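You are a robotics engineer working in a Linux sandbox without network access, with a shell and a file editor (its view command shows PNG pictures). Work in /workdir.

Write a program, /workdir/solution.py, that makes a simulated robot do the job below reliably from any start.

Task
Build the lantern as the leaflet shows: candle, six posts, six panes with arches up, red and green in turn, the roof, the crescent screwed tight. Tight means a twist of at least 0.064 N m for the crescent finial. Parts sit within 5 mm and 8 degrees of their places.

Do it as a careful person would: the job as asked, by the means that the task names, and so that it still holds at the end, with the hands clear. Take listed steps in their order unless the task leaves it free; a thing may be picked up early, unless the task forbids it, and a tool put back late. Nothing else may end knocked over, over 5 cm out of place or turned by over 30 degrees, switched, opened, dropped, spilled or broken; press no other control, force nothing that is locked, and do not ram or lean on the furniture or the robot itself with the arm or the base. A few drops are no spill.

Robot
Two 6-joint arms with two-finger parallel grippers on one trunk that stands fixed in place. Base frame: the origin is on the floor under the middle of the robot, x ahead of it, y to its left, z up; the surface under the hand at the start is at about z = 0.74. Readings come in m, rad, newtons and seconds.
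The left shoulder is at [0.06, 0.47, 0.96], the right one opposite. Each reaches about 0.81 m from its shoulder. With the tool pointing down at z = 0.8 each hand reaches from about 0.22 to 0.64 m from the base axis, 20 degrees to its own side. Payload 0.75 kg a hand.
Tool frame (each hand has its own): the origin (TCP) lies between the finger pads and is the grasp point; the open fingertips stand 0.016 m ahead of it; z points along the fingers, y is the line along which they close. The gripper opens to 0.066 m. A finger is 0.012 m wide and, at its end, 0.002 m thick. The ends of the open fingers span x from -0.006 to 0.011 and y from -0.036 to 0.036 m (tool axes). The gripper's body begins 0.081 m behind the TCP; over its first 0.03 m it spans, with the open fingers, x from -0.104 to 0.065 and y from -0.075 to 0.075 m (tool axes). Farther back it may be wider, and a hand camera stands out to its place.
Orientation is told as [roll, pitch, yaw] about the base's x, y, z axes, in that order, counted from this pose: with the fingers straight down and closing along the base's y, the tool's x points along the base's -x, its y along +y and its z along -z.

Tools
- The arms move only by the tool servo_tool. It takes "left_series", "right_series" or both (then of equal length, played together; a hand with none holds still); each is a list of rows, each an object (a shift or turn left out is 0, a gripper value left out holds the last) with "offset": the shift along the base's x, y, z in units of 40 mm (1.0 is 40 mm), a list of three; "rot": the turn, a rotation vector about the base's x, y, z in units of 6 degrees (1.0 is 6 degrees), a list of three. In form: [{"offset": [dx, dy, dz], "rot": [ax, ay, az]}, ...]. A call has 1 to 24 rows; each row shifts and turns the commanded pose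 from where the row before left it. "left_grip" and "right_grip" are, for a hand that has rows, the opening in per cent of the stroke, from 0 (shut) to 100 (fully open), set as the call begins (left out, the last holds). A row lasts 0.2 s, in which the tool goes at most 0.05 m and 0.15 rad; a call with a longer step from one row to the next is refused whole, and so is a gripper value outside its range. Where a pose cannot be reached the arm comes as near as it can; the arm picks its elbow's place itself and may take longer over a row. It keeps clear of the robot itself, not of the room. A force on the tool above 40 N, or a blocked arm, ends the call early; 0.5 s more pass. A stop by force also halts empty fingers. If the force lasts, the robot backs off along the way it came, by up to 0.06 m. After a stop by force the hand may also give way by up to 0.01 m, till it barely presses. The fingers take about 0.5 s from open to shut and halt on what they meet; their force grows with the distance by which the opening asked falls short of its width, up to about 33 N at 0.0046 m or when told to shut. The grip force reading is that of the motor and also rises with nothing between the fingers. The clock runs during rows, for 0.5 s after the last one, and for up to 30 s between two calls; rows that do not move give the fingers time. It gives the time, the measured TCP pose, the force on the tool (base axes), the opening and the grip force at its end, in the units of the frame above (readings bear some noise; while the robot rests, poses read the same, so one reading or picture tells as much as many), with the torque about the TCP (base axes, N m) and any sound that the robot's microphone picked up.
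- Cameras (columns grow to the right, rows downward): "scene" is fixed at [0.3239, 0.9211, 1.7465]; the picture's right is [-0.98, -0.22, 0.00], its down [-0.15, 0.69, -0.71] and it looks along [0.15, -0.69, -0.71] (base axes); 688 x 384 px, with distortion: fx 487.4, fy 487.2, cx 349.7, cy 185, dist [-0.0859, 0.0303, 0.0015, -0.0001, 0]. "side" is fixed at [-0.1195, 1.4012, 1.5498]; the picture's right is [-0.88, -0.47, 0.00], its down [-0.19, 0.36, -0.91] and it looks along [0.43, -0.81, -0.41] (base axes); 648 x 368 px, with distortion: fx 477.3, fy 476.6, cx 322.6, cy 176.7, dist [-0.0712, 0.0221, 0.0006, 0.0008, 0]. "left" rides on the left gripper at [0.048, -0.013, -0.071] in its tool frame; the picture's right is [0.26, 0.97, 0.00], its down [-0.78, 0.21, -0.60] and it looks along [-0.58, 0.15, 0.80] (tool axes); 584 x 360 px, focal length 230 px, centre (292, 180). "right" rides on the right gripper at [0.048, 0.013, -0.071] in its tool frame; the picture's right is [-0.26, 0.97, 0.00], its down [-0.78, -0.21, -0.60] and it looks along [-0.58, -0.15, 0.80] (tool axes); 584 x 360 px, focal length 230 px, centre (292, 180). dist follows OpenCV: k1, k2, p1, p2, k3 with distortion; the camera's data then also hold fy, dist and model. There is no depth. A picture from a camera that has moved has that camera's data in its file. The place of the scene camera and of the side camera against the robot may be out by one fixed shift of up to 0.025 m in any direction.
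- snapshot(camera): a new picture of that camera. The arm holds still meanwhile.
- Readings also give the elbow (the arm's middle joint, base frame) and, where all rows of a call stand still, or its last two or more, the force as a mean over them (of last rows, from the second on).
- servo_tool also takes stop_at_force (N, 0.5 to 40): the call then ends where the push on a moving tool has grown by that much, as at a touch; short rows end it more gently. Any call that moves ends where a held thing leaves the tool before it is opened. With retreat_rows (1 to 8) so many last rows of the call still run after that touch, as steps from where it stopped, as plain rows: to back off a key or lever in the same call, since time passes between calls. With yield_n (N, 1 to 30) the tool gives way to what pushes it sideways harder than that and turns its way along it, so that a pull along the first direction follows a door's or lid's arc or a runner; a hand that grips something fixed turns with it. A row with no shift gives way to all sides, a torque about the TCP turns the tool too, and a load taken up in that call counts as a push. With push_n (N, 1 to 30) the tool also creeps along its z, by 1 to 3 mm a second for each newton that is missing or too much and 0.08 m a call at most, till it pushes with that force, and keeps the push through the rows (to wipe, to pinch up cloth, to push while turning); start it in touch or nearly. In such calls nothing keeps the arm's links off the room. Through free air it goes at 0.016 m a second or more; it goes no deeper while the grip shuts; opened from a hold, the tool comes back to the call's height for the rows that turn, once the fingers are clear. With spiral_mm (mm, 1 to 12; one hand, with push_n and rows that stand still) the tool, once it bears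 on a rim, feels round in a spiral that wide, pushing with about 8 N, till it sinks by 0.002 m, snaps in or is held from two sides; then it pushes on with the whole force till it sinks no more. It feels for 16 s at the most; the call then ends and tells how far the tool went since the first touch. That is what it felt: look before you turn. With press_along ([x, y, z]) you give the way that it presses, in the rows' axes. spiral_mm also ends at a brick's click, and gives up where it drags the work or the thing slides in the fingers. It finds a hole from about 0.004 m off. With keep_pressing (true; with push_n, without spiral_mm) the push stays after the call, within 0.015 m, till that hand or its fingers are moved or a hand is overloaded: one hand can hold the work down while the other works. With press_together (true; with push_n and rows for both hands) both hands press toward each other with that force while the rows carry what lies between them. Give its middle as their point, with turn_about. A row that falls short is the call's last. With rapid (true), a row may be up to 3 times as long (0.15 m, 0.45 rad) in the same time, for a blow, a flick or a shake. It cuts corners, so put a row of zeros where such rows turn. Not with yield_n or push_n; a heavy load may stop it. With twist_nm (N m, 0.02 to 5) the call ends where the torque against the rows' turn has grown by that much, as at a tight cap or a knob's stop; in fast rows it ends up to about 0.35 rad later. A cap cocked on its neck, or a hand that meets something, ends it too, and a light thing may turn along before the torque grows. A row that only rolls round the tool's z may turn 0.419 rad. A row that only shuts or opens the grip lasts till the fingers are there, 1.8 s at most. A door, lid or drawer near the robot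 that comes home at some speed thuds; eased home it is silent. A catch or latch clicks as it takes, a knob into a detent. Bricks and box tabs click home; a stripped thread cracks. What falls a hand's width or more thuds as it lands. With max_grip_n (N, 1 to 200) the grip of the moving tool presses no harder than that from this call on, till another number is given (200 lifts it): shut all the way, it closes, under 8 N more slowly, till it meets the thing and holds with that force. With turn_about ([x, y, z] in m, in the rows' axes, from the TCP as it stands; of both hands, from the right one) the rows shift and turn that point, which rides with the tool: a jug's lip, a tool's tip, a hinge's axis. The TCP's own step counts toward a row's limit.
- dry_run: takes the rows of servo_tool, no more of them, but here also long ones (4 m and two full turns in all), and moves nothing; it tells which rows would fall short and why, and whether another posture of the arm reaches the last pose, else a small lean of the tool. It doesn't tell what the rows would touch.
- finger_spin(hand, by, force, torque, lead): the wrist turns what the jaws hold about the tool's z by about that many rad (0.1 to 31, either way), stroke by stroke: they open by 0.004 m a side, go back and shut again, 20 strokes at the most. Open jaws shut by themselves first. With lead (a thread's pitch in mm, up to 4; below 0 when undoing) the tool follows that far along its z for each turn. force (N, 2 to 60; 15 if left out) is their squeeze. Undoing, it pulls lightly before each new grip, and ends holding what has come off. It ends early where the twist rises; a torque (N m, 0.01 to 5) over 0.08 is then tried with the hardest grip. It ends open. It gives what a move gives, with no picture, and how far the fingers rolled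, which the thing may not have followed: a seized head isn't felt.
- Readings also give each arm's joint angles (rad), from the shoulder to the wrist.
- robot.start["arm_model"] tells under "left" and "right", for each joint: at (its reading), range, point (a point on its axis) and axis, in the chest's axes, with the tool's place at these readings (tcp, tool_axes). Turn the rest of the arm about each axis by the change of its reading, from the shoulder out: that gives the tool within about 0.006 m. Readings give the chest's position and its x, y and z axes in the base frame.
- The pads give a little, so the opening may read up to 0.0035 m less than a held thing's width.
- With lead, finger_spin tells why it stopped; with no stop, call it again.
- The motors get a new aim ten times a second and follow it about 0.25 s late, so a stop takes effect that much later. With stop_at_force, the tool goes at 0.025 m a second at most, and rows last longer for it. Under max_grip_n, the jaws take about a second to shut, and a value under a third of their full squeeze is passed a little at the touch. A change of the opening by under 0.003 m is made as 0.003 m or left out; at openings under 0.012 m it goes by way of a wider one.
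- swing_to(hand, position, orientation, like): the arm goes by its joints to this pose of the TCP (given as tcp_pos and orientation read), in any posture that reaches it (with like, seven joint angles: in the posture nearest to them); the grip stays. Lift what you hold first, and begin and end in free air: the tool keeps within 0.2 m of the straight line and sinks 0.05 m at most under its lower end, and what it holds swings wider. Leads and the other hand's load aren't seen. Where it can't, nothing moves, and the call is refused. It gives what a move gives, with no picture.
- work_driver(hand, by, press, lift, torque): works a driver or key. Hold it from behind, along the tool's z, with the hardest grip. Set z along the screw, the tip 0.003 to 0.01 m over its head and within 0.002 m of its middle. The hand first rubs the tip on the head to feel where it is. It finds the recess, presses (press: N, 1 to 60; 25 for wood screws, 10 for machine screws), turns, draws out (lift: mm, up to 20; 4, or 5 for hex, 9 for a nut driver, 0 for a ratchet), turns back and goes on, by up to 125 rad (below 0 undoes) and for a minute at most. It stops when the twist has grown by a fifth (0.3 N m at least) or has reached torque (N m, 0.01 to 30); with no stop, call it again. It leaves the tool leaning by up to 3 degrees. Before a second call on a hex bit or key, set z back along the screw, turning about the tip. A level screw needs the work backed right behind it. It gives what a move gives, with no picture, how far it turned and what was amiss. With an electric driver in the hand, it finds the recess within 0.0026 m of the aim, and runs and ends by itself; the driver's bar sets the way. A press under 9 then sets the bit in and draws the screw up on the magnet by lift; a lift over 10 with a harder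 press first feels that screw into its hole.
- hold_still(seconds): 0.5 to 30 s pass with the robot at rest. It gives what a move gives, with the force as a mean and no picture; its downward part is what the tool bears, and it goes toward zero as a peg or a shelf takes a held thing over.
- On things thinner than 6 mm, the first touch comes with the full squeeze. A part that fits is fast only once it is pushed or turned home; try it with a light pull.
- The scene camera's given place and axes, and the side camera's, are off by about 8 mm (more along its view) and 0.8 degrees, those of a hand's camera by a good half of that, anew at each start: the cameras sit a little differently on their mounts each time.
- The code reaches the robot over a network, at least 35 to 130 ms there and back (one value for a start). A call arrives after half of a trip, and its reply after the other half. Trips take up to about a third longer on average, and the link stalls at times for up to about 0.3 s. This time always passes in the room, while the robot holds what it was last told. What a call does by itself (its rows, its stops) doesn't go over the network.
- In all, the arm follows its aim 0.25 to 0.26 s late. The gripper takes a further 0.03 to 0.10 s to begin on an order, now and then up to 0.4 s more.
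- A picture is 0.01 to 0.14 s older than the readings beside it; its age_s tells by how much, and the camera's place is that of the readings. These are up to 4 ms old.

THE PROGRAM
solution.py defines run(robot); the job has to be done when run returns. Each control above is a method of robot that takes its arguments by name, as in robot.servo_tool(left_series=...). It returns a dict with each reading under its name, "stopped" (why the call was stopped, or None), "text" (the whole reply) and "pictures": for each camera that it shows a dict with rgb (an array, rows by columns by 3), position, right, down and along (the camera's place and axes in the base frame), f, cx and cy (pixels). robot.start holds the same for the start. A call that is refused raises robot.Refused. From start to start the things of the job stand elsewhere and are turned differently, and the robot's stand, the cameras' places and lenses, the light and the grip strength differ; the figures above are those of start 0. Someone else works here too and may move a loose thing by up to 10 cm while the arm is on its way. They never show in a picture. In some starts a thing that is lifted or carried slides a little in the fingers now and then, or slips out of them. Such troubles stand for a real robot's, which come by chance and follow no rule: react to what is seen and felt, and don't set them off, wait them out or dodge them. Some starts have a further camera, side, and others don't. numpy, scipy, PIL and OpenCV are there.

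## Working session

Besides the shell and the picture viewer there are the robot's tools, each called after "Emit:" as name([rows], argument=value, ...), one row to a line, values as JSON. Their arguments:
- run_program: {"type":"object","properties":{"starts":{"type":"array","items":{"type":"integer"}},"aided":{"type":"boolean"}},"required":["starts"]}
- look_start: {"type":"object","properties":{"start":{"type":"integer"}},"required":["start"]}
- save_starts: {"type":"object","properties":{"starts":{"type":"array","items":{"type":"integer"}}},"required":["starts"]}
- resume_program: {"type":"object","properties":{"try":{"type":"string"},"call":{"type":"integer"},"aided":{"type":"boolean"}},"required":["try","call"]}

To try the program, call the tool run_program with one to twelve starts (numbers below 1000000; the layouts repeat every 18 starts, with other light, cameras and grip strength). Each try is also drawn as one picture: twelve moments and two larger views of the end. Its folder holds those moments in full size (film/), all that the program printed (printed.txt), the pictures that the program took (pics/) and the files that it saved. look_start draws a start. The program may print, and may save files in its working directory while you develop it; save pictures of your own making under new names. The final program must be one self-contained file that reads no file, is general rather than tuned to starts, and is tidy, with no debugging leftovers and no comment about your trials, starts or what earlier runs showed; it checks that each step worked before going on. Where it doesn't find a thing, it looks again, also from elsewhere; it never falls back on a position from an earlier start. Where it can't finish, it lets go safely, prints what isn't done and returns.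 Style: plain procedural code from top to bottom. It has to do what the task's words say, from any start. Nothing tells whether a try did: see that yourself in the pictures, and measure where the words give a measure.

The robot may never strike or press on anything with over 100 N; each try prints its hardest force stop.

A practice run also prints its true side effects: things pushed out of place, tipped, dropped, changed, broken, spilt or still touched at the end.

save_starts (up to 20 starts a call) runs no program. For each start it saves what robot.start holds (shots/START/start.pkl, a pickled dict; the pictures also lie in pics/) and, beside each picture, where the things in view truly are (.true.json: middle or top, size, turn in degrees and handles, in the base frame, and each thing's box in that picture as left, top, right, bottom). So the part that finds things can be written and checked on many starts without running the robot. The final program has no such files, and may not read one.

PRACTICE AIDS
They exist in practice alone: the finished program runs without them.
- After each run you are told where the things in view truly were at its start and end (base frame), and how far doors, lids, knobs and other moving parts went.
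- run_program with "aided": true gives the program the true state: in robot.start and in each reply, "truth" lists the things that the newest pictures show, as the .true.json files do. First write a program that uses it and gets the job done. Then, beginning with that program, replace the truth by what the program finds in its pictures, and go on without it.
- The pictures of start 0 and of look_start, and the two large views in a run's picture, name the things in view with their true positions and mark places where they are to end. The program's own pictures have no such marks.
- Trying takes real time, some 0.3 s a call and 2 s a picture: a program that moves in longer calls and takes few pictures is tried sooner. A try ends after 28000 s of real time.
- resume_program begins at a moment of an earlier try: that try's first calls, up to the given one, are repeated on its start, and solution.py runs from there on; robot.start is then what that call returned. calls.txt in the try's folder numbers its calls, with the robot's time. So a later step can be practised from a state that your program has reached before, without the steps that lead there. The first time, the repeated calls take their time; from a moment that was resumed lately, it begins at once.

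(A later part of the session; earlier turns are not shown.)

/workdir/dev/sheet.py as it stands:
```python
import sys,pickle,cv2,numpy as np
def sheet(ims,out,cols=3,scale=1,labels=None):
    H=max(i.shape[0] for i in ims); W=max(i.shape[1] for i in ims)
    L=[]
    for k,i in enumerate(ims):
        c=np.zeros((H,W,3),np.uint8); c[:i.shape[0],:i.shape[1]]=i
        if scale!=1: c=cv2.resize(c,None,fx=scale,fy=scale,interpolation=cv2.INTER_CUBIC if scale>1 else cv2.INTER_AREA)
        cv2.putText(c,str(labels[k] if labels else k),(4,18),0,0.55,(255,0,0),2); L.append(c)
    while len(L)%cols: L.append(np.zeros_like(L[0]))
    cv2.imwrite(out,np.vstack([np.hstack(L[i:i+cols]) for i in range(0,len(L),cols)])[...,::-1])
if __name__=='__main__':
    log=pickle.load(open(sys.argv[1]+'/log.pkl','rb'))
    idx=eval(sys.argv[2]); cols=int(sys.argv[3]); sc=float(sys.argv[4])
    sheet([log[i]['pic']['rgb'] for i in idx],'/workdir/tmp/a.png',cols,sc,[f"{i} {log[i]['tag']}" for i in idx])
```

```bash
cd /workdir; cat src/30_belief.py src/40_vision.py
```

```text
# ---------------------------------------------------------------- the belief
# Frames form a tree: mat and hands at the root, cameras on the hands, parts on the mat, in a
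# hand or on the base. Each has six uncertain numbers; each arm has six joint offsets more.

FRAMES = {}
ARMS = {}
BELIEF = SimpleNamespace()
WOBBLE = np.array([0.0004] * 3 + [0.0025] * 3)  # what joint offsets leave unexplained of a hand's pose


def spread(along, around):
    return np.r_[np.broadcast_to(along, 3), np.broadcast_to(around, 3)]


def new_slot(sigmas):
    size = len(BELIEF.cov)
    BELIEF.cov = np.pad(BELIEF.cov, (0, 6))
    BELIEF.cov[size:, size:] = np.diag(np.square(sigmas))
    return slice(size, size + 6)


def add_frame(name, parent, local, sigmas, kind=None):
    FRAMES[name] = SimpleNamespace(parent=parent, local=local, slot=new_slot(sigmas), kind=kind, home=(parent, local), sighting=(0, 0))


def reset_belief():
    FRAMES.clear()
    BELIEF.cov = np.zeros((0, 0))
    BELIEF.random = np.random.default_rng(0)
    BELIEF.mat_outline, BELIEF.moves, BELIEF.tints = None, 0, {}
    add_frame("mat", None, shift(0.45, 0, 0.752), spread((0, 0, 0.004), (0.002, 0.002, 0)))
    for hand in HANDS:
        ARMS[hand] = SimpleNamespace(offsets=np.zeros(6), slot=new_slot(np.full(6, 0.035)), joints=None, palm="palm")
        add_frame(hand + " stand", None, np.eye(4), spread(0.001, 0))
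        add_frame(hand, hand + " stand", np.eye(4), WOBBLE)
        add_frame(hand + " camera", hand, camera_mount(hand), spread((0.004, 0.004, 0.008), 0.008))


def locate(name):
    """A frame's pose in the base frame, and how that pose moves with the belief's numbers."""
    if name is None:
        return np.eye(4), np.zeros((6, len(BELIEF.cov)))
    frame = FRAMES[name]
    world, slopes = locate(frame.parent)
    if name in ARMS:
        tool, points, axes = arm_chain(name, ARMS[name].joints + ARMS[name].offsets)
        slopes[:, ARMS[name].slot] = np.c_[np.cross(points, axes), axes].T
        world = world @ tool
    world = world @ frame.local
    slopes[:, frame.slot] = adjoint(world)
    return world, slopes


def where(name):
    return locate(name)[0]


def relate(name, origin):
    """A frame's pose in another frame, and how it moves, in its own axes, with the belief's numbers."""
    (world, slopes), (origin_world, origin_slopes) = locate(name), locate(origin)
    return inverse(origin_world) @ world, adjoint(inverse(world)) @ (slopes - origin_slopes)


def doubt(name, origin):
    """The covariance of a frame's pose against another frame."""
    slopes = relate(name, origin)[1]
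    return slopes @ BELIEF.cov @ slopes.T


def learn(name, origin, weight, pull):
    """Kalman update with a measured step of a frame against another: its weight matrix and weight times step."""
    slopes = relate(name, origin)[1]
    shared = BELIEF.cov @ slopes.T
    gain = shared @ np.linalg.inv(np.eye(6) + weight @ slopes @ shared)
    change = gain @ pull
    cov = BELIEF.cov - gain @ weight @ shared.T
    BELIEF.cov = (cov + cov.T) / 2 + np.diag(np.square(0.04 * change))  # a large step is not quite linear
    for frame in FRAMES.values():
        frame.local = frame.local @ from_step(change[frame.slot])
    for arm in ARMS.values():
        arm.offsets = arm.offsets + change[arm.slot]


def assume(name, origin, local, sigmas):
    """Takes it as known, to within sigmas, that a frame has this pose in another."""
    weight = np.diag(1 / np.square(sigmas))
    learn(name, origin, weight, weight @ to_step(inverse(relate(name, origin)[0]) @ local))


def loosen(name, sigmas, pivot=np.eye(4)):
    """Allows for a thing having moved by about so much along and round the axes of a pose in its frame."""
    slot, root = FRAMES[name].slot, adjoint(pivot) * sigmas
    BELIEF.cov[slot, slot] += root @ root.T


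def slack(name, size):
    """The covariance of a thing having moved by about this size, in the ways that its support allows."""
    frame, shape = FRAMES[name], shape_of(name)
    if frame.parent in HANDS:
        pivot, sigmas = inverse(frame.local), (1, 0.03, 1, 0.3, 15, 0.3)
    elif frame.parent == "mat":
        pivot = inverse(frame.local) @ pose(apply(frame.local, shape.centre))
        sigmas = (1, 1, 0.05, 0.5, 0.5, 0.6 / shape.radius)
    else:
        pivot, sigmas = np.eye(4), (0.3, 0.3, 0.5, 8, 8, 4)
    root = adjoint(pivot) * sigmas * size
    return root @ root.T


def slacken(name, size):
    slot = FRAMES[name].slot
    BELIEF.cov[slot, slot] += slack(name, size)


def put(name, parent, local, sigmas):
    """Forgets what was known of a frame and gives it a new pose."""
    frame = FRAMES[name]
    frame.parent, frame.local = parent, local
    BELIEF.cov[frame.slot] = BELIEF.cov[:, frame.slot] = 0
    loosen(name, sigmas)


def attach(name, parent):
    """From now on the frame rides with another parent."""
    frame = FRAMES[name]
    frame.local, slopes = relate(name, parent)
    frame.parent = parent
    BELIEF.cov[frame.slot] = slopes @ BELIEF.cov
    BELIEF.cov[:, frame.slot] = BELIEF.cov @ slopes.T


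def note_joints(hand, joints):
    """Takes a new reading of an arm; the farther it has moved, the less holds of its last wobble."""
    arm, frame = ARMS[hand], FRAMES[hand]
    if arm.joints is not None:
        kept = np.exp(-np.abs(joints - arm.joints) @ (2.5, 2.5, 1.5, 1, 1, 0.5))
        frame.local = from_step(kept * to_step(frame.local))
        BELIEF.cov[frame.slot] *= kept
        BELIEF.cov[:, frame.slot] *= kept
        loosen(hand, WOBBLE * np.sqrt(1 - kept ** 2))
    arm.joints = joints


def things():
    """The names of the things whose place is known."""
    return [name for name, frame in FRAMES.items() if frame.kind and any(rides_on(name, root) for root in ("mat", *HANDS))]


def rides_on(name, ancestor):
    parent = FRAMES[name].parent
    return parent is not None and (parent == ancestor or rides_on(parent, ancestor))


def held_by(hand):
    return next((name for name in things() if FRAMES[name].parent == hand), None)


def shape_of(name):
    return fingers_shape(round(ARMS[name].opening, 4)) if name in ARMS else SHAPES[FRAMES[name].kind]


def arm_parts(hand, joints, opening):
    """An arm's shapes with their poses, fingers first, for these readings."""
    tool, points, axes = arm_chain(hand, joints + ARMS[hand].offsets)
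    tool = FRAMES[hand + " stand"].local @ tool @ FRAMES[hand].local
    parts = [(fingers_shape(round(opening, 4)), tool), (SHAPES[ARMS[hand].palm], tool)]
    for start, end in ((points[2], points[4]), (points[1], points[2])):
        along = unit(end - start)
        parts.append((SHAPES["limb"], pose(start, np.c_[np.cross(axes[1], along), axes[1], along])))
    return parts


# ---------------------------------------------------------------- fitting shapes to pictures

PICTURE_NOISE = np.array([0.00015] * 3 + [0.0008] * 3)  # of a camera's pose, anew in each picture
GOOD_FIT = 0.5
NUDGE = 0.004  # how far a thing may have moved unnoticed and still be fitted


def new_shot(hand, picture):
    shot = SimpleNamespace(hand=hand, camera=hand + " camera", joints=ARMS[hand].joints, time=BELIEF.moves, rgb=picture["rgb"],
                           focal=picture["f"], centre=np.array([picture["cx"], picture["cy"]]) - 0.5,
                           size=np.array(picture["rgb"].shape[1::-1]))
    shot.image = cv2.GaussianBlur(np.sqrt(shot.rgb.astype(np.float32) / 255), (0, 0), 0.5)
    return shot


def project(shot, points):
    return shot.focal * points[..., :2] / np.maximum(points[..., 2:], 1e-3) + shot.centre


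def in_picture(shot, points, border=4):
    pixels = project(shot, points)
    return (points[..., 2] > 0.02) & ((pixels > border) & (pixels < shot.size - 1 - border)).all(-1)


def hidden(shape, points, eye, margin):
    """Which points lie behind the shape's solids, grown by the margin; all in the shape's frame."""
    result = np.zeros(len(points), bool)
    rays = unit(points - eye)
    near = length(np.cross(shape.centre - eye, rays)) < shape.radius + 2 * abs(margin)
    if near.any():
        planes = shape.planes.transpose(1, 0, 2)
        at_point = planes[..., :3] @ points[near].T.astype(np.float32) + (planes[..., 3:] - np.float32(margin))
        closing = (planes[..., :3] @ eye + planes[..., 3] - margin).astype(np.float32)[..., None] - at_point
        crossing = -at_point / np.where(closing == 0, np.float32(1e-9), closing)
        enter, leave = np.where(closing < 0, crossing, 0).max(0), np.where(closing >= 0, crossing, 1).min(0)
        result[near] = (np.maximum(enter, 0) < np.minimum(leave, 1)).any(0)
    return result


def edges_from(shape, eye):
    """A shape's edge points together with the outlines of its round walls as seen from the eye."""
    centres, radii, slopes = shape.rounds[:, :3], shape.rounds[:, 3], shape.rounds[:, 4]
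    toward = eye - centres
    cosine = (radii + slopes * toward[:, 2]) / np.maximum(length(toward[:, :2]), 1e-6)
    rows = [shape.edges]
    for side in (-1, 1):
        angle = heading(toward.T) + side * np.arccos(np.clip(cosine, -1, 1))
        outward = np.c_[np.cos(angle), np.sin(angle), 0 * angle]
        outline = np.c_[centres + radii[:, None] * outward, unit(Z + slopes[:, None] * outward), np.zeros((len(angle), 6))]
        rows.append(outline[np.abs(cosine) < 0.95])
    return np.vstack(rows)


def scenery(hand, name):
    """What may hide a thing from a hand's camera, but for that hand: each shape with its pose and a margin."""
    other = OTHER[hand]
    return ([(shape, frame, 0.001) for shape, frame in arm_parts(other, ARMS[other].joints, ARMS[other].opening)]
            + [(shape_of(thing), where(thing), 0.0006) for thing in things() if thing != name])


def obstacles(shot, name):
    """All that may hide a thing in a shot, in the camera's frame."""
    camera = inverse(where(shot.camera))
    fingers = [] if name == shot.hand else [(shape_of(shot.hand), where(shot.hand), 0.0006)]
    return [(shape, camera @ frame, margin) for shape, frame, margin in fingers + scenery(shot.hand, name)]


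def unhidden(points, blockers):
    """Which points, given in the camera's frame, no blocker hides."""
    free = np.ones(len(points), bool)
    for shape, frame, margin in blockers:
        back = inverse(frame)
        free[free] = ~hidden(shape, apply(back, points[free]), back[:3, 3], margin)
    return free


def visible_edges(shot, shape, seen, blockers):
    """The edge points in view with the shape at a pose in the camera's frame, and how each should look."""
    back = inverse(seen)
    eye = back[:3, 3]
    rows = edges_from(shape, eye)
    rays = unit(rows[:, :3] - eye)
    grazing = rows[:, 9:].any(1) & (np.abs((np.cross(rows[:, 3:6], rows[:, 6:9]) * rays).sum(1)) < 0.3)
    rows = rows[in_picture(shot, apply(seen, rows[:, :3])) & (length(np.cross(rows[:, 3:6], rays)) > 0.25) & ~grazing]
    rows = rows[~hidden(shape, rows[:, :3], eye, -0.00025)]
    rows = rows[unhidden(apply(seen, rows[:, :3]), blockers)]
    points, near = rows[:, :3], apply(seen, rows[:, :3])
    pixels = project(shot, near)
    normals = unit(project(shot, apply(seen, points + 1e-4 * rows[:, 3:6])) - pixels)[:, ::-1] * (-1, 1)
    aside = np.c_[normals, 0 * normals[:, 0]] * near[:, 2:] * 1.2 / shot.focal
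    ahead, behind = (hidden(shape, apply(back, 3 * (near + side * aside)), eye, 0) for side in (1, -1))
    inward = ahead.astype(int) - behind
    marked = rows[:, 9:].any(1)
    leftward = np.sign(((project(shot, apply(seen, points + 1e-4 * rows[:, 6:9])) - pixels) * normals).sum(1))
    contrast = np.where(marked[:, None], leftward[:, None] * rows[:, 9:], np.outer(inward, CONTRAST[shape.colour]))
    push = np.c_[normals, -(normals * near[:, :2]).sum(1) / near[:, 2]] * shot.focal / near[:, 2:] @ seen[:3, :3]
    return SimpleNamespace(points=points, pixels=pixels, normals=normals, inward=inward, marked=marked, contrast=contrast,
                           slopes=np.c_[push, np.cross(points, push)])


def sample(image, pixels):
    flat = pixels.reshape(len(pixels), -1, 2).astype(np.float32)
    values = cv2.remap(image, flat[..., 0], flat[..., 1], cv2.INTER_CUBIC, borderMode=cv2.BORDER_REPLICATE)
    return values.reshape(pixels.shape[:-1] + image.shape[2:])


def edge_peaks(shot, edges, reach):
    """For each edge point, the best colour steps within reach pixels across it: their offsets and worth."""
    offsets = np.arange(-reach - 1, reach + 1.01, 0.5)
    across, along = edges.normals[:, None, None], edges.normals[:, None, None, ::-1] * (-1, 1)
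    colours = sample(shot.image, edges.pixels[:, None, None] + offsets[:, None, None] * across
                     + np.array([[-1], [0], [1]]) * along).mean(2)
    steps = colours[:, 2:] - colours[:, :-2]
    agreement = (steps[:, 1:-1] @ edges.contrast[:, :, None])[..., 0]
    worth = np.where(edges.contrast.any(1)[:, None], np.clip(0.25 + 25 * agreement, 0.1, 1.5), 0.5)
    worth = np.where(edges.marked[:, None], np.where(agreement > 0, 1.0, 0.02), worth)
    before, here, after = (length(steps)[:, part] for part in (slice(-2), slice(1, -1), slice(2, None)))
    worth = np.where((here >= before) & (here > after) & (here > 0.02), worth * np.minimum(here / 0.15, 1), 0)
    places = offsets[2:-2] + 0.25 * np.clip((before - after) / np.minimum(before - 2 * here + after, -1e-9), -1, 1)
    best = np.argsort(-worth, axis=1)[:, :8]
    return np.take_along_axis(places, best, 1), np.take_along_axis(worth, best, 1)


def search_step(slopes, places, worth, cov, reach):
    """An annealed random search for the step, of this covariance, that lays the edge points on peaks."""
    root = np.linalg.cholesky(cov + 1e-14 * np.eye(6))
    _, strengths, directions = np.linalg.svd(slopes @ root / np.sqrt(len(slopes)), full_matrices=False)
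    effect = (slopes @ root @ directions.T).astype(np.float32)
    grid = np.arange(-reach, reach + 0.01, 0.25, dtype=np.float32)
    rows = np.arange(len(slopes)) * len(grid)
    tries, width = np.zeros((1, len(strengths))), 1.0
    for blur in (4, 3, 2.2, 1.6, 1.2, 0.9, 0.7):
        if blur > reach / 2:
            continue
        near = np.exp(-0.5 * np.square((grid - places[:, :, None].astype(np.float32)) / blur))
        reward = np.log1p(6 * (worth[:, :, None].astype(np.float32) * near).max(1))
        reward[:, [0, -1]] = 0
        for _ in range(2):
            jumps = BELIEF.random.normal(size=(400, len(strengths))) * width * BELIEF.random.uniform(0.2, 1, (400, 1))
            tries = np.vstack([tries, tries[BELIEF.random.integers(len(tries), size=400)] + jumps])
            cells = np.clip(((tries.astype(np.float32) @ effect.T + reach) * 4 + 0.5).astype(np.int32), 0, len(grid) - 1)
            scores = reward.ravel()[rows + cells].sum(1) - 1.5 * np.square(tries).sum(1)
            tries = tries[np.argsort(-scores)[:30]]
            width = np.minimum(0.7, 0.8 * blur / np.maximum(strengths, 1e-9))
    return root @ directions.T @ tries[0]


def fit_shape(shot, shape, expected, cov, blockers):
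    """Fits a shape near its expected pose in the camera's frame; None if too little of it is in view."""
    prior = np.linalg.inv(cov + 1e-12 * np.eye(6))
    seen, reach = expected, None
    while reach != 3:
        edges = visible_edges(shot, shape, seen, blockers)
        slopes = edges.slopes
        if len(slopes) < 12:
            return None
        scatter = np.sqrt(np.mean(((slopes @ cov) * slopes).sum(1)))
        reach = int(np.clip(2 + 3 * scatter, 5, 24)) if reach is None else 6 if reach > 9 else 3
        places, worth = edge_peaks(shot, edges, reach)
        so_far, step = to_step(inverse(expected) @ seen), np.zeros(6)
        if reach > 3:
            window = np.linalg.inv(prior + slopes.T @ slopes / len(slopes) / (reach / 2) ** 2)
            step = search_step(slopes, places, worth, window, reach)
        for blur in (1, 1, 0.8, 0.7, 0.7, 0.7):
            likely = worth * np.exp(-0.5 * np.square((places - (slopes @ step)[:, None]) / blur))
            gaps = places[np.arange(len(places)), likely.argmax(1)]
            trust = likely.max(1) / (likely.max(1) + 0.1)
            weight = slopes.T @ (trust[:, None] * slopes)
            step = np.linalg.solve(weight + prior, slopes.T @ (trust * gaps) - prior @ so_far)
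        seen = seen @ from_step(step)
    return SimpleNamespace(seen=seen, edges=edges, trust=trust, gaps=gaps - slopes @ step, quality=trust.mean(), weight=weight,
                           pull=slopes.T @ (trust * (gaps + slopes @ so_far)), step=so_far + step,
                           surprise=np.sqrt((so_far + step) @ prior @ (so_far + step)))


def fit_floor(name):
    """The covariance that no fit gets below: a shape is only so true, and a held thing gives in the pads."""
    frame = FRAMES[name]
    give = adjoint(inverse(frame.local)) * (0, 0.0002, 0, 0.006, 0, 0.006) * (frame.parent in HANDS)
    return np.diag(np.square(spread(0.0001, 0.001))) + give @ give.T


def fit_thing(shot, name, moved=0.0):
    """Fits a thing where the belief expects it, allowing for it having moved by about so much."""
    cov = doubt(name, shot.camera) + fit_floor(name) + (slack(name, moved) if moved else 0)
    return fit_shape(shot, shape_of(name), relate(name, shot.camera)[0], cov, obstacles(shot, name))


def accept(shot, name, fit):
    floor = np.linalg.inv(np.eye(6) + fit.weight @ fit_floor(name))
    learn(name, shot.camera, floor @ fit.weight, floor @ fit.pull)


def merit(fit):
    """A fit's quality, less something for resting on few points or lying far from what was expected."""
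    return 0.0 if fit is None else fit.quality - 2 / len(fit.trust) - 0.02 * max(0, fit.surprise - 3) ** 2


def see(shot, name):
    """Corrects the belief by a shot, if the thing shows in it at or near its expected place.

    A poorer view than one taken at the same time cannot claim that the thing has moved.
    """
    fit, nudged = fit_thing(shot, name), fit_thing(shot, name, NUDGE)
    time, points = FRAMES[name].sighting
    if nudged and (shot.time, len(nudged.trust)) > (time, 0.8 * points) and merit(nudged) - 0.04 - 4 / len(nudged.trust) > merit(fit):
        fit = nudged
    log_fit(shot, name, fit, fit is nudged)
    if merit(fit) < GOOD_FIT:
        return False
    if fit is nudged:
        slacken(name, NUDGE)
    accept(shot, name, fit)
    FRAMES[name].sighting = max((time, points), (shot.time, len(fit.trust)))
    return True
```

```bash
cd /workdir; cat src/50_motion.py; cat dev/st1.py; cat dev/hooks.py dev/e22.py dev/full.py dev/build.py
```

```text
# ---------------------------------------------------------------- moving the arms

LINK = SimpleNamespace()
FULL_OPENING = 0.066
ROW_SHIFT, ROW_TURN = 0.04, np.radians(6)  # the units of a row
FINGERS_DOWN = np.diag([-1.0, 1, -1])  # the tool's axes at orientation zero
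PLAY = np.array([0.002, 0.003, 0.006, 0.0025, 0.003, 0.003])  # how far a joint's command leads it, for friction
SHOULDER_PLAY, SHOULDER_SAG = 0.035, -0.056  # more of that, and the lead for the arm's weight, for each metre of reach
LEAST_STEP = np.array([0.0005, 0.001, 0.001, 0.002, 0.001, 0.002])  # a joint is not asked for less
MOST_SAG = np.array([0.008, 0.025, 0.03, 0.015, 0.018, 0.015])  # a joint that lags by more is held back by something


class Trouble(Exception):
    """A step did not go as planned."""


class NoPath(Trouble):
    """An arm cannot get to a pose without touching something."""


class Missing(Trouble):
    """A search has not turned a thing up."""


def take_readings(reply):
    LINK.reply = reply
    BELIEF.moves += 1
    for hand, arm in ARMS.items():
        axes = Rotation.from_euler("xyz", reply[hand + "_orientation"]).as_matrix() @ FINGERS_DOWN
        note_joints(hand, arm_joints(hand, pose(reply[hand + "_tcp_pos"], axes)))
        arm.opening = reply[hand + "_gripper_width"]


def connect(robot):
    LINK.robot, LINK.lenses = robot, {}
    reset_belief()
    take_readings(robot.start)
    for hand, arm in ARMS.items():
        arm.sag, arm.aim = np.zeros(6), arm.joints
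        LINK.lenses[hand] = new_shot(hand, robot.start["pictures"][hand])


def joints_for(hand, tool):
    """The readings at which the tool truly has this pose."""
    frame = FRAMES[hand]
    return arm_joints(hand, inverse(FRAMES[frame.parent].local) @ tool @ inverse(frame.local)) - ARMS[hand].offsets


def tool_at(hand, joints):
    frame = FRAMES[hand]
    return FRAMES[frame.parent].local @ arm_chain(hand, joints + ARMS[hand].offsets)[0] @ frame.local


def balance(hand, joints):
    """The command that bears an arm's weight in a posture, and the play that friction leaves round it."""
    reach = np.eye(6)[1] * length((arm_chain(hand, joints)[1][4] - SHOULDER[hand])[:2])
    return joints + ARMS[hand].sag + SHOULDER_SAG * reach, PLAY + SHOULDER_PLAY * reach


def rows_to(hand, aim):
    """The rows that take an arm's command to new joint angles."""
    arm = ARMS[hand]
    before, after, arm.aim = arm_chain(hand, arm.aim)[0], arm_chain(hand, aim)[0], aim
    offset, rotation = after[:3, 3] - before[:3, 3], turn_vector(after[:3, :3] @ before[:3, :3].T)
    count = 1 + int(max(length(offset) / 0.049, length(rotation) / 0.148))
    return count * [{"offset": (offset / count / ROW_SHIFT).tolist(), "rot": (rotation / count / ROW_TURN).tolist()}]


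def swing(hand, joints):
    """Goes to a posture by the joints, which also makes the arm's command exactly known."""
    arm, tool = ARMS[hand], arm_chain(hand, joints)[0]
    like = np.insert(joints * (-SIDE[hand], 1, 1, -SIDE[hand], 1, -SIDE[hand]), 2, 0)
    orientation = Rotation.from_matrix(tool[:3, :3] @ FINGERS_DOWN).as_euler("xyz")
    take_readings(LINK.robot.swing_to(hand=hand, position=tool[:3, 3].tolist(), orientation=orientation.tolist(), like=like.tolist()))
    arm.aim = joints


def servo(hand, rows, opening=None, **options):
    """Plays rows; a stop on the way is trouble, and leaves the arm's command to be set anew."""
    arm = ARMS[hand]
    if opening is not None:
        options[hand + "_grip"] = 100 * min(opening / FULL_OPENING, 1)
    for first in range(0, len(rows), 24):
        take_readings(LINK.robot.servo_tool(**{hand + "_series": rows[first:first + 24]}, **options))
        if reason := LINK.reply["stopped"]:
            arm.aim = arm.sent = arm.joints
            with suppress(LINK.robot.Refused):
                swing(hand, balance(hand, arm.joints)[0])
            raise Trouble(reason)


def follow(hand, path, learning=0.4, **options):
    """Goes through joint readings, one to a row, with each joint's command leading it by its friction.

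    A share of how far the joints end behind the path is added to the commands of later moves.
    """
    arm = ARMS[hand]
    reached, way, rows = arm.joints, np.zeros(6), []
    for joints in path:
        moves = np.abs(joints - reached) > LEAST_STEP
        way, reached = np.where(moves, np.sign(joints - reached), way), np.where(moves, joints, reached)
        middle, play = balance(hand, reached)
        rows += rows_to(hand, middle + np.where(way == 0, np.clip(arm.aim - middle, -play, play), way * play))
    arm.sent = reached
    servo(hand, rows + [{}], **options)
    if np.abs(reached - arm.joints).max() > 0.12:
        raise Trouble(f"the {hand} arm did not get where it was sent")
    if learning:
        arm.sag = np.clip(arm.sag + learning * np.abs(way) * (reached - arm.joints), -MOST_SAG, MOST_SAG)


def straight_path(hand, start, goal, speed):
    """Joint readings, a row apart, on the straight line between two tool poses."""
    step = to_step(inverse(start) @ goal)
    count = 1 + int(max(length(step[:3]) / (0.2 * speed), length(step[3:]) / min(0.13, 1.5 * speed)))
    return [joints_for(hand, start @ from_step(step * part)) for part in np.arange(1, count + 1) / count]


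def joint_path(hand, start, goal, speed, row_turn=0.135):
    """Joint readings, a row apart, with all joints turning evenly."""
    parts = np.linspace(0, 1, 9)
    tools = [arm_chain(hand, start + part * (goal - start))[0] for part in parts]
    steps = np.array([to_step(inverse(before) @ after) for before, after in zip(tools, tools[1:])])
    rows = np.r_[0, np.cumsum(np.maximum(length(steps[:, :3]) / (0.2 * speed), length(steps[:, 3:]) / row_turn))]
    count = 1 + int(rows[-1])
    return [start + part * (goal - start) for part in np.interp(np.arange(1, count + 1) / count * rows[-1], rows, parts)]


def move_straight(hand, goal, speed=0.06, **options):
    path = straight_path(hand, where(hand), goal, speed)
    if path[-1][2] < 0.4 or np.abs(np.diff([ARMS[hand].joints] + path, axis=0)).max() > 0.6:
        raise Trouble(f"the {hand} arm cannot go straight there")
    follow(hand, path, **options)


def settle(hand, goal, tip, tolerance, speed=0.04):
    """Goes straight to a pose in free air, and again while a point that rides with the tool misses it; returns the miss."""
    for _ in range(3):
        move_straight(hand, goal, speed, learning=0.8)
        if (miss := length(apply(goal, tip) - apply(where(hand), tip))) < tolerance:
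            break
    return miss


def push_to(hand, goal, speed=0.03):
    """Takes the command straight on to a pose, from where it was last sent, whatever the tool may touch."""
    follow(hand, straight_path(hand, tool_at(hand, ARMS[hand].sent), goal, speed), learning=0)


def relax(hand):
    """Takes the command to where it holds the arm as it stands, pressing on nothing."""
    arm = ARMS[hand]
    arm.sent = arm.joints
    servo(hand, rows_to(hand, balance(hand, arm.joints)[0]) + [{}])


def sideways(hand, tip, step):
    """The turns of waist and wrist that move a point which rides with the tool by a level step."""
    arm = ARMS[hand]
    _, points, axes = arm_chain(hand, arm.joints + arm.offsets)
    effects = np.cross(axes, apply(where(hand), tip) - points)[[0, 4], :2]
    waist, wrist = np.linalg.lstsq(effects.T, step[:2], rcond=0.1)[0]
    return np.array([waist, 0, 0, 0, wrist, 0])


def line_up(hand, goal, tip, tolerance, tries=4):
    """Nudges waist and wrist till a point that rides with the tool is plumb with its place at the goal."""
    for _ in range(tries):
        miss = (apply(goal, tip) - apply(where(hand), tip))[:2]
        if length(miss) < tolerance:
            break
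        follow(hand, [ARMS[hand].joints + sideways(hand, tip, miss)])


def set_grip(hand, opening, **options):
    servo(hand, [{}], opening, **options)


def take_shot(hand):
    loosen(hand, PICTURE_NOISE)
    return new_shot(hand, LINK.robot.snapshot(camera=hand)["pictures"][hand])


def look(hand, *names):
    """Takes a picture and corrects the belief of these things; returns those that it showed."""
    shot = take_shot(hand)
    return [name for name in names if see(shot, name)]


"""st1.py run-prefixes : first descents against the angle between the watching camera and the fingers' plane"""
exec(open('/workdir/dev/lib.py').read())
import re
rows=[]
for pre in sys.argv[1:]:
  for d in sorted(glob.glob(f'/workdir/runs/{pre}_*')):
    run=d.split('/')[-1]; cur=None
    for l in open(d+'/log.txt'):
        b=l.split('] ',1)[-1].strip()
        if m:=re.match(r'insert (.*?) (left|right) ',b): cur=dict(run=run,name=m[1],hand=m[2],tries=0,stalls=0,blur=0,shot=None,seen=None); rows.append(cur)
        if cur is None: continue
        if (m:=re.match(r'shot (\d+) (\w+) '+cur['name']+' ',b)) and m[2]!=cur['hand'] and cur['tries']==0: cur['shot']=int(m[1])
        if b.startswith('blurred') and cur['tries']==0: cur['blur']=1
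        if b.startswith('hover'): cur['tries']+=1
        if b.startswith('feel') and cur['tries']==1: cur['stalls']=int(b.split()[1])
        if b.startswith('seen') and cur['seen'] is None: cur['seen']=np.array(b[b.index('[')+1:-1].split(),float)
        if b.startswith(('seat','TROUBLE')): cur=None
out=[]
for r in rows:
    if r['shot'] is None or r['seen'] is None: continue
    shot=load(r['run'],r['shot']); ray=unit(where(r['name'])[:3,3]-where(shot.camera)[:3,3])
    r['a']=abs(ray@where(r['hand'])[:3,1]); r['d']=length(where(r['name'])[:3,3]-where(shot.camera)[:3,3]); out.append(r)
for kind in ('post','pane','candle','roof'):
    for lo,hi in ((0,.15),(.15,.3),(.3,.45),(.45,.6),(.6,1)):
        L=[r for r in out if r['name'].startswith(kind) and lo<=r['a']<hi]
        if L: print(kind,lo,'n',len(L),'retries',sum(r['tries']>1 for r in L),'stalled',sum(r['stalls']>0 for r in L),'blur',sum(r['blur'] for r in L),'miss rms %.2f max %.1f'%(np.sqrt(np.mean([length(r['seen'][:2])**2 for r in L])),max(length(r['seen'][:2]) for r in L)),'dist %.2f'%np.mean([r['d'] for r in L]))
for r in out:
    if r['tries']>1: print(r['run'],r['name'],r['tries'],r['seen'],round(r['a'],2))
# ======== development hooks
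import pickle as _pk, time as _tm, json as _js, glob as _gl, os as _os, traceback as _tb
np.set_printoptions(precision=2,suppress=True,linewidth=200)
_LOG=open('log.txt','a'); _N=[0]; _CALL=[0]; _T0=_tm.time()
def log(*a): print(f"[{LINK.reply['time_s']:6.1f} c{_CALL[0]}]",*a,file=_LOG,flush=True)
def _state(): return dict(FRAMES=FRAMES,ARMS=ARMS,cov=BELIEF.cov,outline=BELIEF.mat_outline,SEATS=SEATS)
def _restore(s):
    FRAMES.clear(); FRAMES.update(s['FRAMES']); ARMS.clear(); ARMS.update(s['ARMS']); BELIEF.cov=s['cov']
    [vars(f).__setitem__('sighting',(0,0)) for f in FRAMES.values()]; [vars(a).setdefault('palm','palm') for a in ARMS.values()]; BELIEF.mat_outline=s.get('outline'); SEATS.update(s.get('SEATS',{})); BELIEF.tints=s.get('tints',{})
_new_shot=new_shot
def new_shot(hand,picture):
    s=_new_shot(hand,picture); _N[0]+=1; s.n=_N[0]; _os.makedirs('s',exist_ok=True)
    st=_state(); st['cov']=st['cov'].astype(np.float64)
    _pk.dump(dict(hand=hand,pic={k:v for k,v in picture.items() if k!='rgb'},png=cv2.imencode('.png',picture['rgb'])[1],state=st,t=LINK.reply['time_s'],call=_CALL[0]),open(f's/{s.n}.pkl','wb'))
    return s
class _Rb:
    def __init__(s,rb): s._rb=rb; s.start=rb.start; s.Refused=rb.Refused; s.truth=rb.start.get('truth')
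    def __getattr__(s,k):
        f=getattr(s._rb,k)
        def g(**a):
            r=f(**a); _CALL[0]+=1
            if r.get('truth'): s.truth=r['truth']
            if r.get('stopped'): log('STOPPED',k,r['stopped'])
            snd=[l for l in str(r.get('text')).split('\n') if 'sound' in l.lower() or 'heard' in l.lower()]
            if snd: log('SOUND',snd)
            return r
        return g
def mm(v): return (np.asarray(v)*1e3).round(2)
def checkpoint(tag): _pk.dump(dict(_state(),tints=BELIEF.tints,call=_CALL[0],n=_N[0]),open(f'cp_{tag}.pkl','wb')); log('CHECKPOINT',tag,'call',_CALL[0])
def resume(robot,path):
    LINK.robot=_Rb(robot); LINK.lenses=_pk.load(open("/workdir/dev/lenses.pkl","rb")); reset_belief(); s=_pk.load(open(path,'rb')); _restore(s); _CALL[0]=s['call']; take_readings(robot.start)
def start_no(): return int(_os.getcwd().split('start')[-1].split('_')[0])
KIND={'lantern base':'base','battery candle':'candle','brass post':'post','red pane':'red pane','green pane':'green pane','lantern roof':'roof','crescent finial':'crescent'}
def truth_list(s):
    L=[]
    for f in _gl.glob(f'/workdir/shots/{s%18}/pics/*.true.json'):
        for t in _js.load(open(f))['things']:
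            if t['name'] in KIND and not any(length(np.array(t['centre'])-u['centre'])<.004 for u in L): L.append(t)
    return L
def from_truth(L,sig=1.):
    M=inverse(FRAMES['mat'].local); G=lambda n:[t for t in L if t['name'].endswith(n)]
    for n,k in (('base','base'),('roof','roof'),('candle','candle')):
        t=G(n)[0]; add_frame(k,'mat',M@shift(*t['centre'][:2],.752)@spin(Z,np.radians(t['yaw'])),spread((.001*sig,.001*sig,.0001),(.001,.001,.01*sig)),k)
    for n,k,PL in (('post','post rack',POST_PLACES),('pane','pane rack',PANE_PLACES)):
        c=np.mean([t['centre'] for t in G(n)],0); yaw=np.radians(np.median([t['yaw'] for t in G(n)])+90)
        T=shift(c[0],c[1],.752)@spin(Z,wrap(yaw,np.pi)); add_frame(k,'mat',M@T,spread((.002*sig,.002*sig,.0001),(.001,.001,.01*sig)),k)
        for i,p in enumerate(PL):
            t=min(G(n),key=lambda t:length((T@p)[:2,3]-t['centre'][:2]))
            add_frame(f'{n} {i}',k,p,spread((.0005,.0005,.0002),(.025,.01 if n=='pane' else .025,.02)),KIND[t['name']])
    t=G('finial')[0]; c=np.array(t['centre'])
    if t['tilt']<20: add_frame('crescent','mat',M@shift(c[0],c[1],.752)@spin(Z,np.radians(t['yaw'])),spread((.002,.002,.0001),(.002,.002,.03)),'crescent')
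    else:
        add_frame('crescent','mat',M@pose(c)@spin(Z,np.radians(t['yaw']))@spin(X,np.radians(t['tilt']))@shift(z=-.0285),spread(.002,.03),'crescent')

_run=None
def guarded(f):
    def g(robot):
        try: f(robot)
        except Exception: log(_tb.format_exc()); print('FAILED',_tb.format_exc().strip().split('\n')[-1])
    return g
def note(*a): log(*[np.round(x,2) if isinstance(x,(float,np.floating)) else x for x in a])
def log_fit(shot,name,fit,moved):
    log('  shot',shot.n,shot.hand,name,'none' if fit is None else f"{'' if merit(fit)>=GOOD_FIT else 'X'}{fit.quality:.2f}/{len(fit.trust)}/s{fit.surprise:.1f}{' MOVED' if moved else ''}")
_servo=servo
def servo(hand,rows,opening=None,**o):
    try: _servo(hand,rows,opening,**o)
    finally: print(_CALL[0],hand,len(rows),*np.r_[ARMS[hand].joints,ARMS[hand].aim,ARMS[hand].sag,ARMS[hand].opening,LINK.reply[hand+'_ft_force']].round(4),file=_SV,flush=True)
_SV=open('servo.txt','a')
def truth_note(tag,kinds=None):
    L=LINK.robot.truth
    if not L: return
    L=L['things'] if isinstance(L,dict) else L
    b=[t for t in L if t['name']=='lantern base']
    if not b: return
    b=b[0]; out=[]
    for t in L:
        d=np.array(t['centre'])-b['centre']
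        if t is not b and t['name'] in KIND and length(d[:2])<.09 and (kinds is None or KIND[t['name']] in kinds):
            out.append(f"{KIND[t['name']][:3]} r{length(d[:2])*1e3:.0f} z{t['centre'][2]*1e3:.0f} t{t['tilt']}"+(f" y{(t['yaw']-b['yaw']+30)%60-30:.0f}" if 'roof' in t['name'] else ''))
    log('TRUTH',tag,b['centre'][:2],'; '.join(out))
_is_seated=is_seated
def is_seated(name,support,seat): truth_note(name,[FRAMES[name].kind]); return _is_seated(name,support,seat)
_run=run
_cp=checkpoint
def checkpoint(tag):
    _cp(tag)
    if tag=='posts': raise SystemError('stop here')
def run(robot): _run(_Rb(robot))
run=guarded(run)
_run=run
def run(robot): _run(_Rb(robot))
run=guarded(run)
import sys,glob
s=''.join(open(f).read() for f in sorted(glob.glob('/workdir/src/[0-9]*.py'))).rstrip()+'\n'
for f in sys.argv[1:]: s+='\n\n'+open('/workdir/dev/'+f+'.py').read()
compile(s,'solution.py','exec'); open('/workdir/solution.py','w').write(s)
```

```bash
cd /workdir; cat dev/lib.py; cat dev/ed.py; python3 dev/st1.py 039 042 046 048 2>&1 | tail -40
```

```text
"""development: load the source parts as one namespace"""
import glob,pickle,time,sys,os
for _f in sorted(glob.glob('/workdir/src/[0-9]*.py')): exec(compile(open(_f).read(),_f,'exec'))
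np.set_printoptions(precision=4,suppress=True,linewidth=200)
sys.path.insert(0,'/workdir/dev')
from sheet import sheet
def rd(h,r): return pose(r[h+'_tcp_pos'],Rotation.from_euler('xyz',r[h+'_orientation']).as_matrix()@np.diag([-1.,1,-1]))
def campose(p):
    u,_,vt=np.linalg.svd(np.array([p['right'],p['down'],p['along']]).T); return pose(p['position'],u@vt)
def drawfit(shot,fits,n=450,box=None):
    E=[(f.edges,f.trust) if hasattr(f,'edges') else (f,np.ones(len(f.pixels))) for f in fits if f is not None]
    u=np.vstack([e.pixels for e,_ in E]+[np.zeros((0,2))])
    if box is None: box=np.r_[np.maximum(u.min(0)-8,0),np.minimum(u.max(0)+8,shot.size)] if len(u) else np.r_[0,0,shot.size]
    b=np.array(box).astype(int); im=shot.rgb[b[1]:b[3],b[0]:b[2]]; s=n/max(im.shape[:2]); im=cv2.resize(im,None,fx=s,fy=s,interpolation=cv2.INTER_CUBIC)
    for e,tr in E:
        for a,v,t in zip(e.pixels,e.normals,tr):
            c=(a-b[:2]+.5)*s-.5; d=np.array([-v[1],v[0]])*min(3,s*.7)
            cv2.line(im,tuple(((c-d)*16).astype(int)),tuple(((c+d)*16).astype(int)),(255,0,255) if t>.4 else (0,255,255),1,cv2.LINE_AA,4)
    return im
def square(im,n=450):
    k=n/max(im.shape[:2]); return cv2.resize(im,None,fx=k,fy=k,interpolation=cv2.INTER_AREA if k<1 else cv2.INTER_CUBIC)
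GAINS={}
def load(run,n,restore=True):
    d=pickle.load(open(f'/workdir/runs/{run}/s/{n}.pkl','rb')); s=d['state']; d['pic']['rgb']=cv2.imdecode(d['png'],1)
    if not hasattr(BELIEF,'random'): reset_belief()
    FRAMES.clear(); FRAMES.update(s['FRAMES']); ARMS.clear(); ARMS.update(s['ARMS']); BELIEF.cov=s['cov']
    BELIEF.mat_outline=s.get('outline'); [vars(a).setdefault('palm','palm') for a in ARMS.values()]
    [vars(f).__setitem__('sighting',(0,0)) for f in FRAMES.values()]; BELIEF.moves=1
    shot=new_shot(d['hand'],d['pic']); shot.hand=d['hand']; shot.t=d['t']; return shot
def state(path):
    reset_belief(); s=pickle.load(open(path,'rb')); FRAMES.clear(); FRAMES.update(s['FRAMES']); ARMS.update(s['ARMS']); BELIEF.cov=s['cov']; BELIEF.mat_outline=s.get('outline'); SEATS.update(s.get('SEATS',{})); [vars(f).__setitem__('sighting',(0,0)) for f in FRAMES.values()]; [vars(a).setdefault('palm','palm') for a in ARMS.values()]; LINK.lenses=pickle.load(open('/workdir/dev/lenses.pkl','rb')); return s
def mm(v): return (np.asarray(v)*1e3).round(1)
def note(*a): print('   ',*a)
def wire(shot,shape,T,im,s=1,col=(0,255,0)):
    for _,e in shape.solids:
        lo,up=np.split(e,2)
        for a,b in zip(np.vstack([lo,lo,up]),np.vstack([up,np.roll(lo,1,0),np.roll(up,1,0)])):
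            P=apply(T,np.linspace(a,b,30)); P=P[P[:,2]>.012]
            if len(P)>1: cv2.polylines(im,[(((project(shot,P)+.5)*s-.5)*16).astype(np.int32)],0,col,1,cv2.LINE_AA,4)
    return im
def log_fit(shot,name,fit,moved): pass
def sub(p,*pairs):
    import glob
    p=glob.glob('/workdir/src/'+p+'*.py')[0] if p[0].isdigit() else p
    s=open(p).read()
    for a,b in zip(pairs[::2],pairs[1::2]):
        assert s.count(a)==1,(p,a,s.count(a)); s=s.replace(a,b)
    open(p,'w').write(s)
def redef(p,name,new):
    """replace a top-level function"""
    import glob,re
    p=glob.glob('/workdir/src/'+p+'*.py')[0]; s=open(p).read()
    m=re.search(r'^def '+name+r'\(.*?(?=^\S|\Z)',s[:],re.S|re.M); a=m.start()
    m2=re.search(r'^[^\s)]',s[a+4:].split('\n',1)[1],re.M); b=len(s) if m2 is None else a+4+len(s[a+4:].split('\n',1)[0])+1+m2.start()
    open(p,'w').write(s[:a]+(new.strip('\n')+'\n\n\n' if new.strip() else '')+s[b:])
post 0 n 15 retries 3 stalled 4 blur 4 miss rms 2.85 max 7.8 dist 0.33
post 0.15 n 25 retries 0 stalled 7 blur 3 miss rms 1.39 max 2.8 dist 0.32
post 0.3 n 36 retries 4 stalled 10 blur 8 miss rms 3.60 max 19.3 dist 0.33
post 0.45 n 41 retries 4 stalled 9 blur 2 miss rms 1.60 max 6.1 dist 0.32
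post 0.6 n 45 retries 1 stalled 14 blur 0 miss rms 1.18 max 5.4 dist 0.33
pane 0 n 1 retries 0 stalled 1 blur 0 miss rms 0.49 max 0.5 dist 0.23
pane 0.15 n 6 retries 1 stalled 3 blur 1 miss rms 1.26 max 2.4 dist 0.26
pane 0.3 n 9 retries 0 stalled 4 blur 1 miss rms 0.86 max 1.4 dist 0.29
pane 0.45 n 32 retries 0 stalled 12 blur 0 miss rms 0.93 max 1.7 dist 0.30
pane 0.6 n 82 retries 4 stalled 40 blur 1 miss rms 1.37 max 6.4 dist 0.28
candle 0.15 n 2 retries 0 stalled 2 blur 0 miss rms 1.19 max 1.6 dist 0.26
candle 0.3 n 5 retries 0 stalled 5 blur 0 miss rms 1.12 max 1.6 dist 0.26
candle 0.45 n 8 retries 1 stalled 8 blur 1 miss rms 1.92 max 3.2 dist 0.23
candle 0.6 n 14 retries 0 stalled 12 blur 0 miss rms 1.50 max 3.0 dist 0.25
roof 0.15 n 1 retries 0 stalled 0 blur 0 miss rms 1.08 max 1.1 dist 0.29
roof 0.3 n 1 retries 0 stalled 0 blur 0 miss rms 0.74 max 0.7 dist 0.26
roof 0.45 n 2 retries 0 stalled 1 blur 0 miss rms 2.43 max 2.9 dist 0.26
roof 0.6 n 16 retries 0 stalled 5 blur 0 miss rms 1.65 max 3.2 dist 0.28
039_start199 post 3 4 [ 1.08 -1.21  8.36] 0.49
039_start199 post 3 4 [ 1.92 -1.69  8.87] 0.45
039_start200 post 1 2 [ 5.27 -3.03 16.38] 0.46
039_start200 pane 5 2 [ 3.81  2.1  18.89] 0.81
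039_start201 post 4 2 [ 4.06 -1.62  1.16] 0.13
039_start204 pane 1 4 [ 0.95 -6.37 14.68] 0.64
039_start205 pane 1 4 [ 1.19  2.11 16.37] 0.15
039_start206 post 3 2 [ 3.94 -3.73 18.17] 0.83
042_start229 post 2 2 [ 3.63 -2.53 11.72] 0.38
042_start230 post 0 2 [ 3.25 -2.91 15.49] 0.48
042_start230 pane 1 2 [ 0.55 -1.43 13.24] 0.67
042_start232 candle 3 [ 1.97  2.49 20.13] 0.54
042_start233 pane 4 4 [ 1.5  -5.11 14.75] 0.64
046_start239 post 4 2 [ 2.81 -0.72 17.26] 0.37
046_start239 post 1 2 [-15.93  10.85   5.16] 0.33
046_start239 post 5 3 [ 6.34 -4.48 14.56] 0.11
046_start242 post 1 4 [-2.59  2.88 22.23] 0.4
048_start246 post 1 4 [ 3.86 -1.81 -0.23] 0.1
```

```bash
cd /workdir; ls runs | tail -15; grep -n "" runs/048_*/log.txt | awk -F: '$1>0' | grep -E "insert|hover|feel|seen|blurred|down|TROUBLE|seat" | tail -70; grep -n "best_view\|view_error\|inspect(" src/*
```

```text
046_start243
046_start244
047_start245
047_start246
047_start247
047_start248
047_start249
047_start250
047_start251
047_start252
047_start253
047_start254
047_start255
047_start256
048_start246
216:[ 308.9 c231]   feel 3 [-0.33 -0.33 19.04] [ 0.74 -0.63 19.15]
217:[ 311.8 c234]   feel 4 [ 0.42  0.34 18.93] [ 2.81 -0.32 18.69]
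218:[ 314.6 c237]   feel 5 [-0.11  0.17 18.62] [ 0.85 -0.16 18.55]
219:[ 317.5 c240]   feel 6 [ 1.62 -0.56 18.48] [ 1.89 -0.51 18.67]
220:[ 320.7 c243]   feel 7 [-3.43  2.73 18.69] [ 2.83 -0.53 18.11]
225:[ 320.7 c245]   seen [ 1.64 -0.2  19.53]
230:[ 328.6 c254] blurred
233:[ 328.6 c255] hover post 1 [-0.17  0.4  20.43]
234:[ 330.8 c256]   feel 1 [-0.17  0.4  20.43] [ 3.78 -0.82 20.17]
235:[ 333.7 c259]   feel 2 [-0.15 -0.72 20.67] [ 4.49 -0.9  20.28]
236:[ 336.6 c262]   feel 2 [ 0.99 -0.66 19.97] [ 3.24 -0.93 19.24]
237:[ 339.5 c265]   feel 3 [ 1.03 -0.43 19.35] [ 1.11 -0.36 19.35]
238:[ 342.4 c268]   feel 4 [-1.    1.57 19.37] [ 6.06 -0.58 19.09]
239:[ 345.3 c271]   feel 5 [ 0.07  0.66 18.78] [ 1.15 -1.61 18.48]
240:[ 348.2 c274]   feel 5 [ 1.56  0.01 19.27] [ 4.57 -2.22 14.29]
241:[ 349.6 c275]   down [ 3.56 -1.74  1.78] [3.1, -3.5, 4.7]
246:[ 349.6 c277]   seen [ 4.62 -2.48  2.43]
251:[ 357.6 c286] blurred
254:[ 357.6 c287] hover post 1 [ 0.44 -0.69 21.29]
255:[ 361.6 c290]   feel 0 [ 1.53 -1.34 20.53] [ 0.3  -0.63 19.53]
256:[ 364.5 c293]   feel 1 [ 0.36 -0.63 19.42] [ 1.41 -0.49 19.24]
257:[ 367.4 c296]   feel 2 [ 1.35 -0.41 19.24] [ 1.35 -0.28 19.23]
258:[ 370.3 c299]   feel 3 [ 1.13 -0.33 19.23] [ 0.98 -0.33 19.23]
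259:[ 373.2 c302]   feel 4 [-1.57  1.39 19.24] [ 3.91 -0.8  18.71]
260:[ 376.1 c305]   feel 5 [ 0.34  0.05 18.71] [ 0.6  -0.39 18.72]
261:[ 379.2 c308]   feel 6 [ 1.29 -0.38 18.63] [ 1.76 -0.64 18.54]
262:[ 382.1 c311]   feel 7 [-1.    1.05 18.53] [-0.65  0.43 18.41]
267:[ 382.1 c313]   seen [-0.5   0.51 19.49]
268:[ 384.6 c315] TROUBLE install the post does not go into its seat
272:[ 387.4 c320] insert post 1 left [-1.05  0.68  1.2   0.01  1.17  0.26]
281:[ 403.1 c331] hover post 1 [ 0.21 -0.1  22.87]
282:[ 404.1 c332]   feel 0 [ 0.21 -0.1  22.87] [-0.49  0.56 18.32]
283:[ 407.0 c335]   feel 0 [-0.58  0.09 17.72] [ 2.51 -0.48 16.51]
284:[ 408.4 c336]   down [ 2.37 -0.54 -0.33] [0.9, -1.3, 3.9]
289:[ 408.4 c338]   seen [-0.67  1.21 -0.11]
295:[ 412.3 c343] seat post 1 [-1.07 -0.26  0.21 -2.29  8.55 -0.  ]
297:[ 412.3 c343] seat post 1 [-1.07 -0.26  0.21 -2.29  8.55 -0.  ]
307:[ 428.6 c354] insert post 4 left [-0.8   0.66  1.24  0.04  1.29 -0.03]
316:[ 436.5 c362] hover post 4 [ 0.3   0.45 23.46]
317:[ 439.4 c365]   feel 0 [-0.39 -0.04 22.96] [-0.16 -0.29 21.45]
318:[ 440.4 c366]   feel 0 [-0.16 -0.29 21.45] [ 0.39  0.09 19.05]
319:[ 441.3 c367]   feel 0 [ 0.39  0.09 19.05] [ 0.75  0.44 17.35]
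320:[ 444.3 c370]   feel 0 [-1.07  1.43 14.99] [-0.75 -0.04 14.42]
321:[ 445.6 c371]   down [ 1.69 -1.19 -0.81] [2.6, -3.2, 7.1]
326:[ 445.6 c373]   seen [-0.13 -0.44 -0.66]
332:[ 449.9 c378] seat post 4 [-0.   -0.05 -0.94  4.43 -1.03  0.01]
334:[ 449.9 c378] seat post 4 [-0.   -0.05 -0.94  4.43 -1.03  0.01]
344:[ 469.5 c389] insert post 2 left [-1.03  0.54  1.44  0.04  1.22 -0.26]
353:[ 477.6 c397] hover post 2 [-0.23 -0.16 22.21]
354:[ 478.6 c398]   feel 0 [-0.23 -0.16 22.21] [-0.89  0.77 19.08]
355:[ 480.5 c400]   feel 0 [ 0.04 -0.05 19.  ] [-0.33  0.7  16.46]
356:[ 481.9 c401]   down [ 0.32  0.68 -0.33] [1.9, -1.0, 9.2]
361:[ 481.9 c403]   seen [-0.6   0.91 -0.39]
367:[ 485.8 c408] seat post 2 [ 0.11 -0.14 -0.57 -3.22 -4.75  0.03]
369:[ 485.8 c408] seat post 2 [ 0.11 -0.14 -0.57 -3.22 -4.75  0.03]
379:[ 499.9 c417] insert post 5 left [-0.89  0.48  1.54  0.05  1.18 -0.13]
388:[ 509.6 c425] hover post 5 [-0.41 -0.44 24.75]
389:[ 513.1 c428]   feel 0 [-0.78  0.14 23.94] [-0.1  -0.37 23.05]
390:[ 514.1 c429]   feel 0 [-0.1  -0.37 23.05] [-0.18 -0.06 20.16]
391:[ 515.1 c430]   feel 1 [-0.18 -0.06 20.16] [ 0.44 -0.49 19.47]
392:[ 518.0 c433]   feel 2 [ 0.32 -0.4  19.37] [ 0.82 -0.57 19.38]
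393:[ 520.9 c436]   feel 3 [ 0.2  -0.22 19.28] [ 0.11 -0.34 19.38]
394:[ 523.8 c439]   feel 4 [ 0.17 -0.02 19.28] [ 0.57 -0.2  19.28]
395:[ 526.6 c442]   feel 5 [-1.61  0.33 18.98] [-1.13 -0.24 19.09]
396:[ 529.6 c445]   feel 6 [-0.03 -0.66 19.01] [ 3.64 -3.1  19.27]
397:[ 532.5 c448]   feel 6 [-0.52  3.2  18.83] [-1.84  2.39 13.49]
398:[ 533.8 c449]   down [-0.86  1.32  0.22] [1.0, -2.2, 4.0]
403:[ 533.8 c451]   seen [-1.97  1.91  0.83]
409:[ 538.1 c456] seat post 5 [  0.34   0.33   0.04  10.08 -11.14  -0.01]
411:[ 538.1 c456] seat post 5 [  0.34   0.33   0.04  10.08 -11.14  -0.01]
src/60_views.py:16:def view_error(hand, tool, name, around):
src/60_views.py:29:def best_view(hand, names, avoid=()):
src/60_views.py:43:        errors = [view_error(hand, tool, name, blockers) for name, blockers in zip(names, around)]
src/60_views.py:67:def inspect(hand, *names, tries=2):
src/60_views.py:71:        used.append(best_view(hand, names, used))
src/63_fallen.py:166:        seen = inspect(nearer_hand(name), name, *with_support(name)[:-1])
src/70_handling.py:27:        elif not inspect(OTHER[hand], name, *with_support(name)[:-1]):
src/70_handling.py:59:        if look(hand, name) or inspect(OTHER[hand], name):
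src/70_handling.py:143:    inspect(taker, name)
src/80_steps.py:40:            seen |= inspect(OTHER[hand], missing, *{name, support} - {missing})
src/80_steps.py:51:    inspect(OTHER[hand], name, support)
src/80_steps.py:123:                inspect(OTHER[hand], name, support)
src/80_steps.py:180:        if inspect(hand, "base", *list(SEATS)[-3:]):
```

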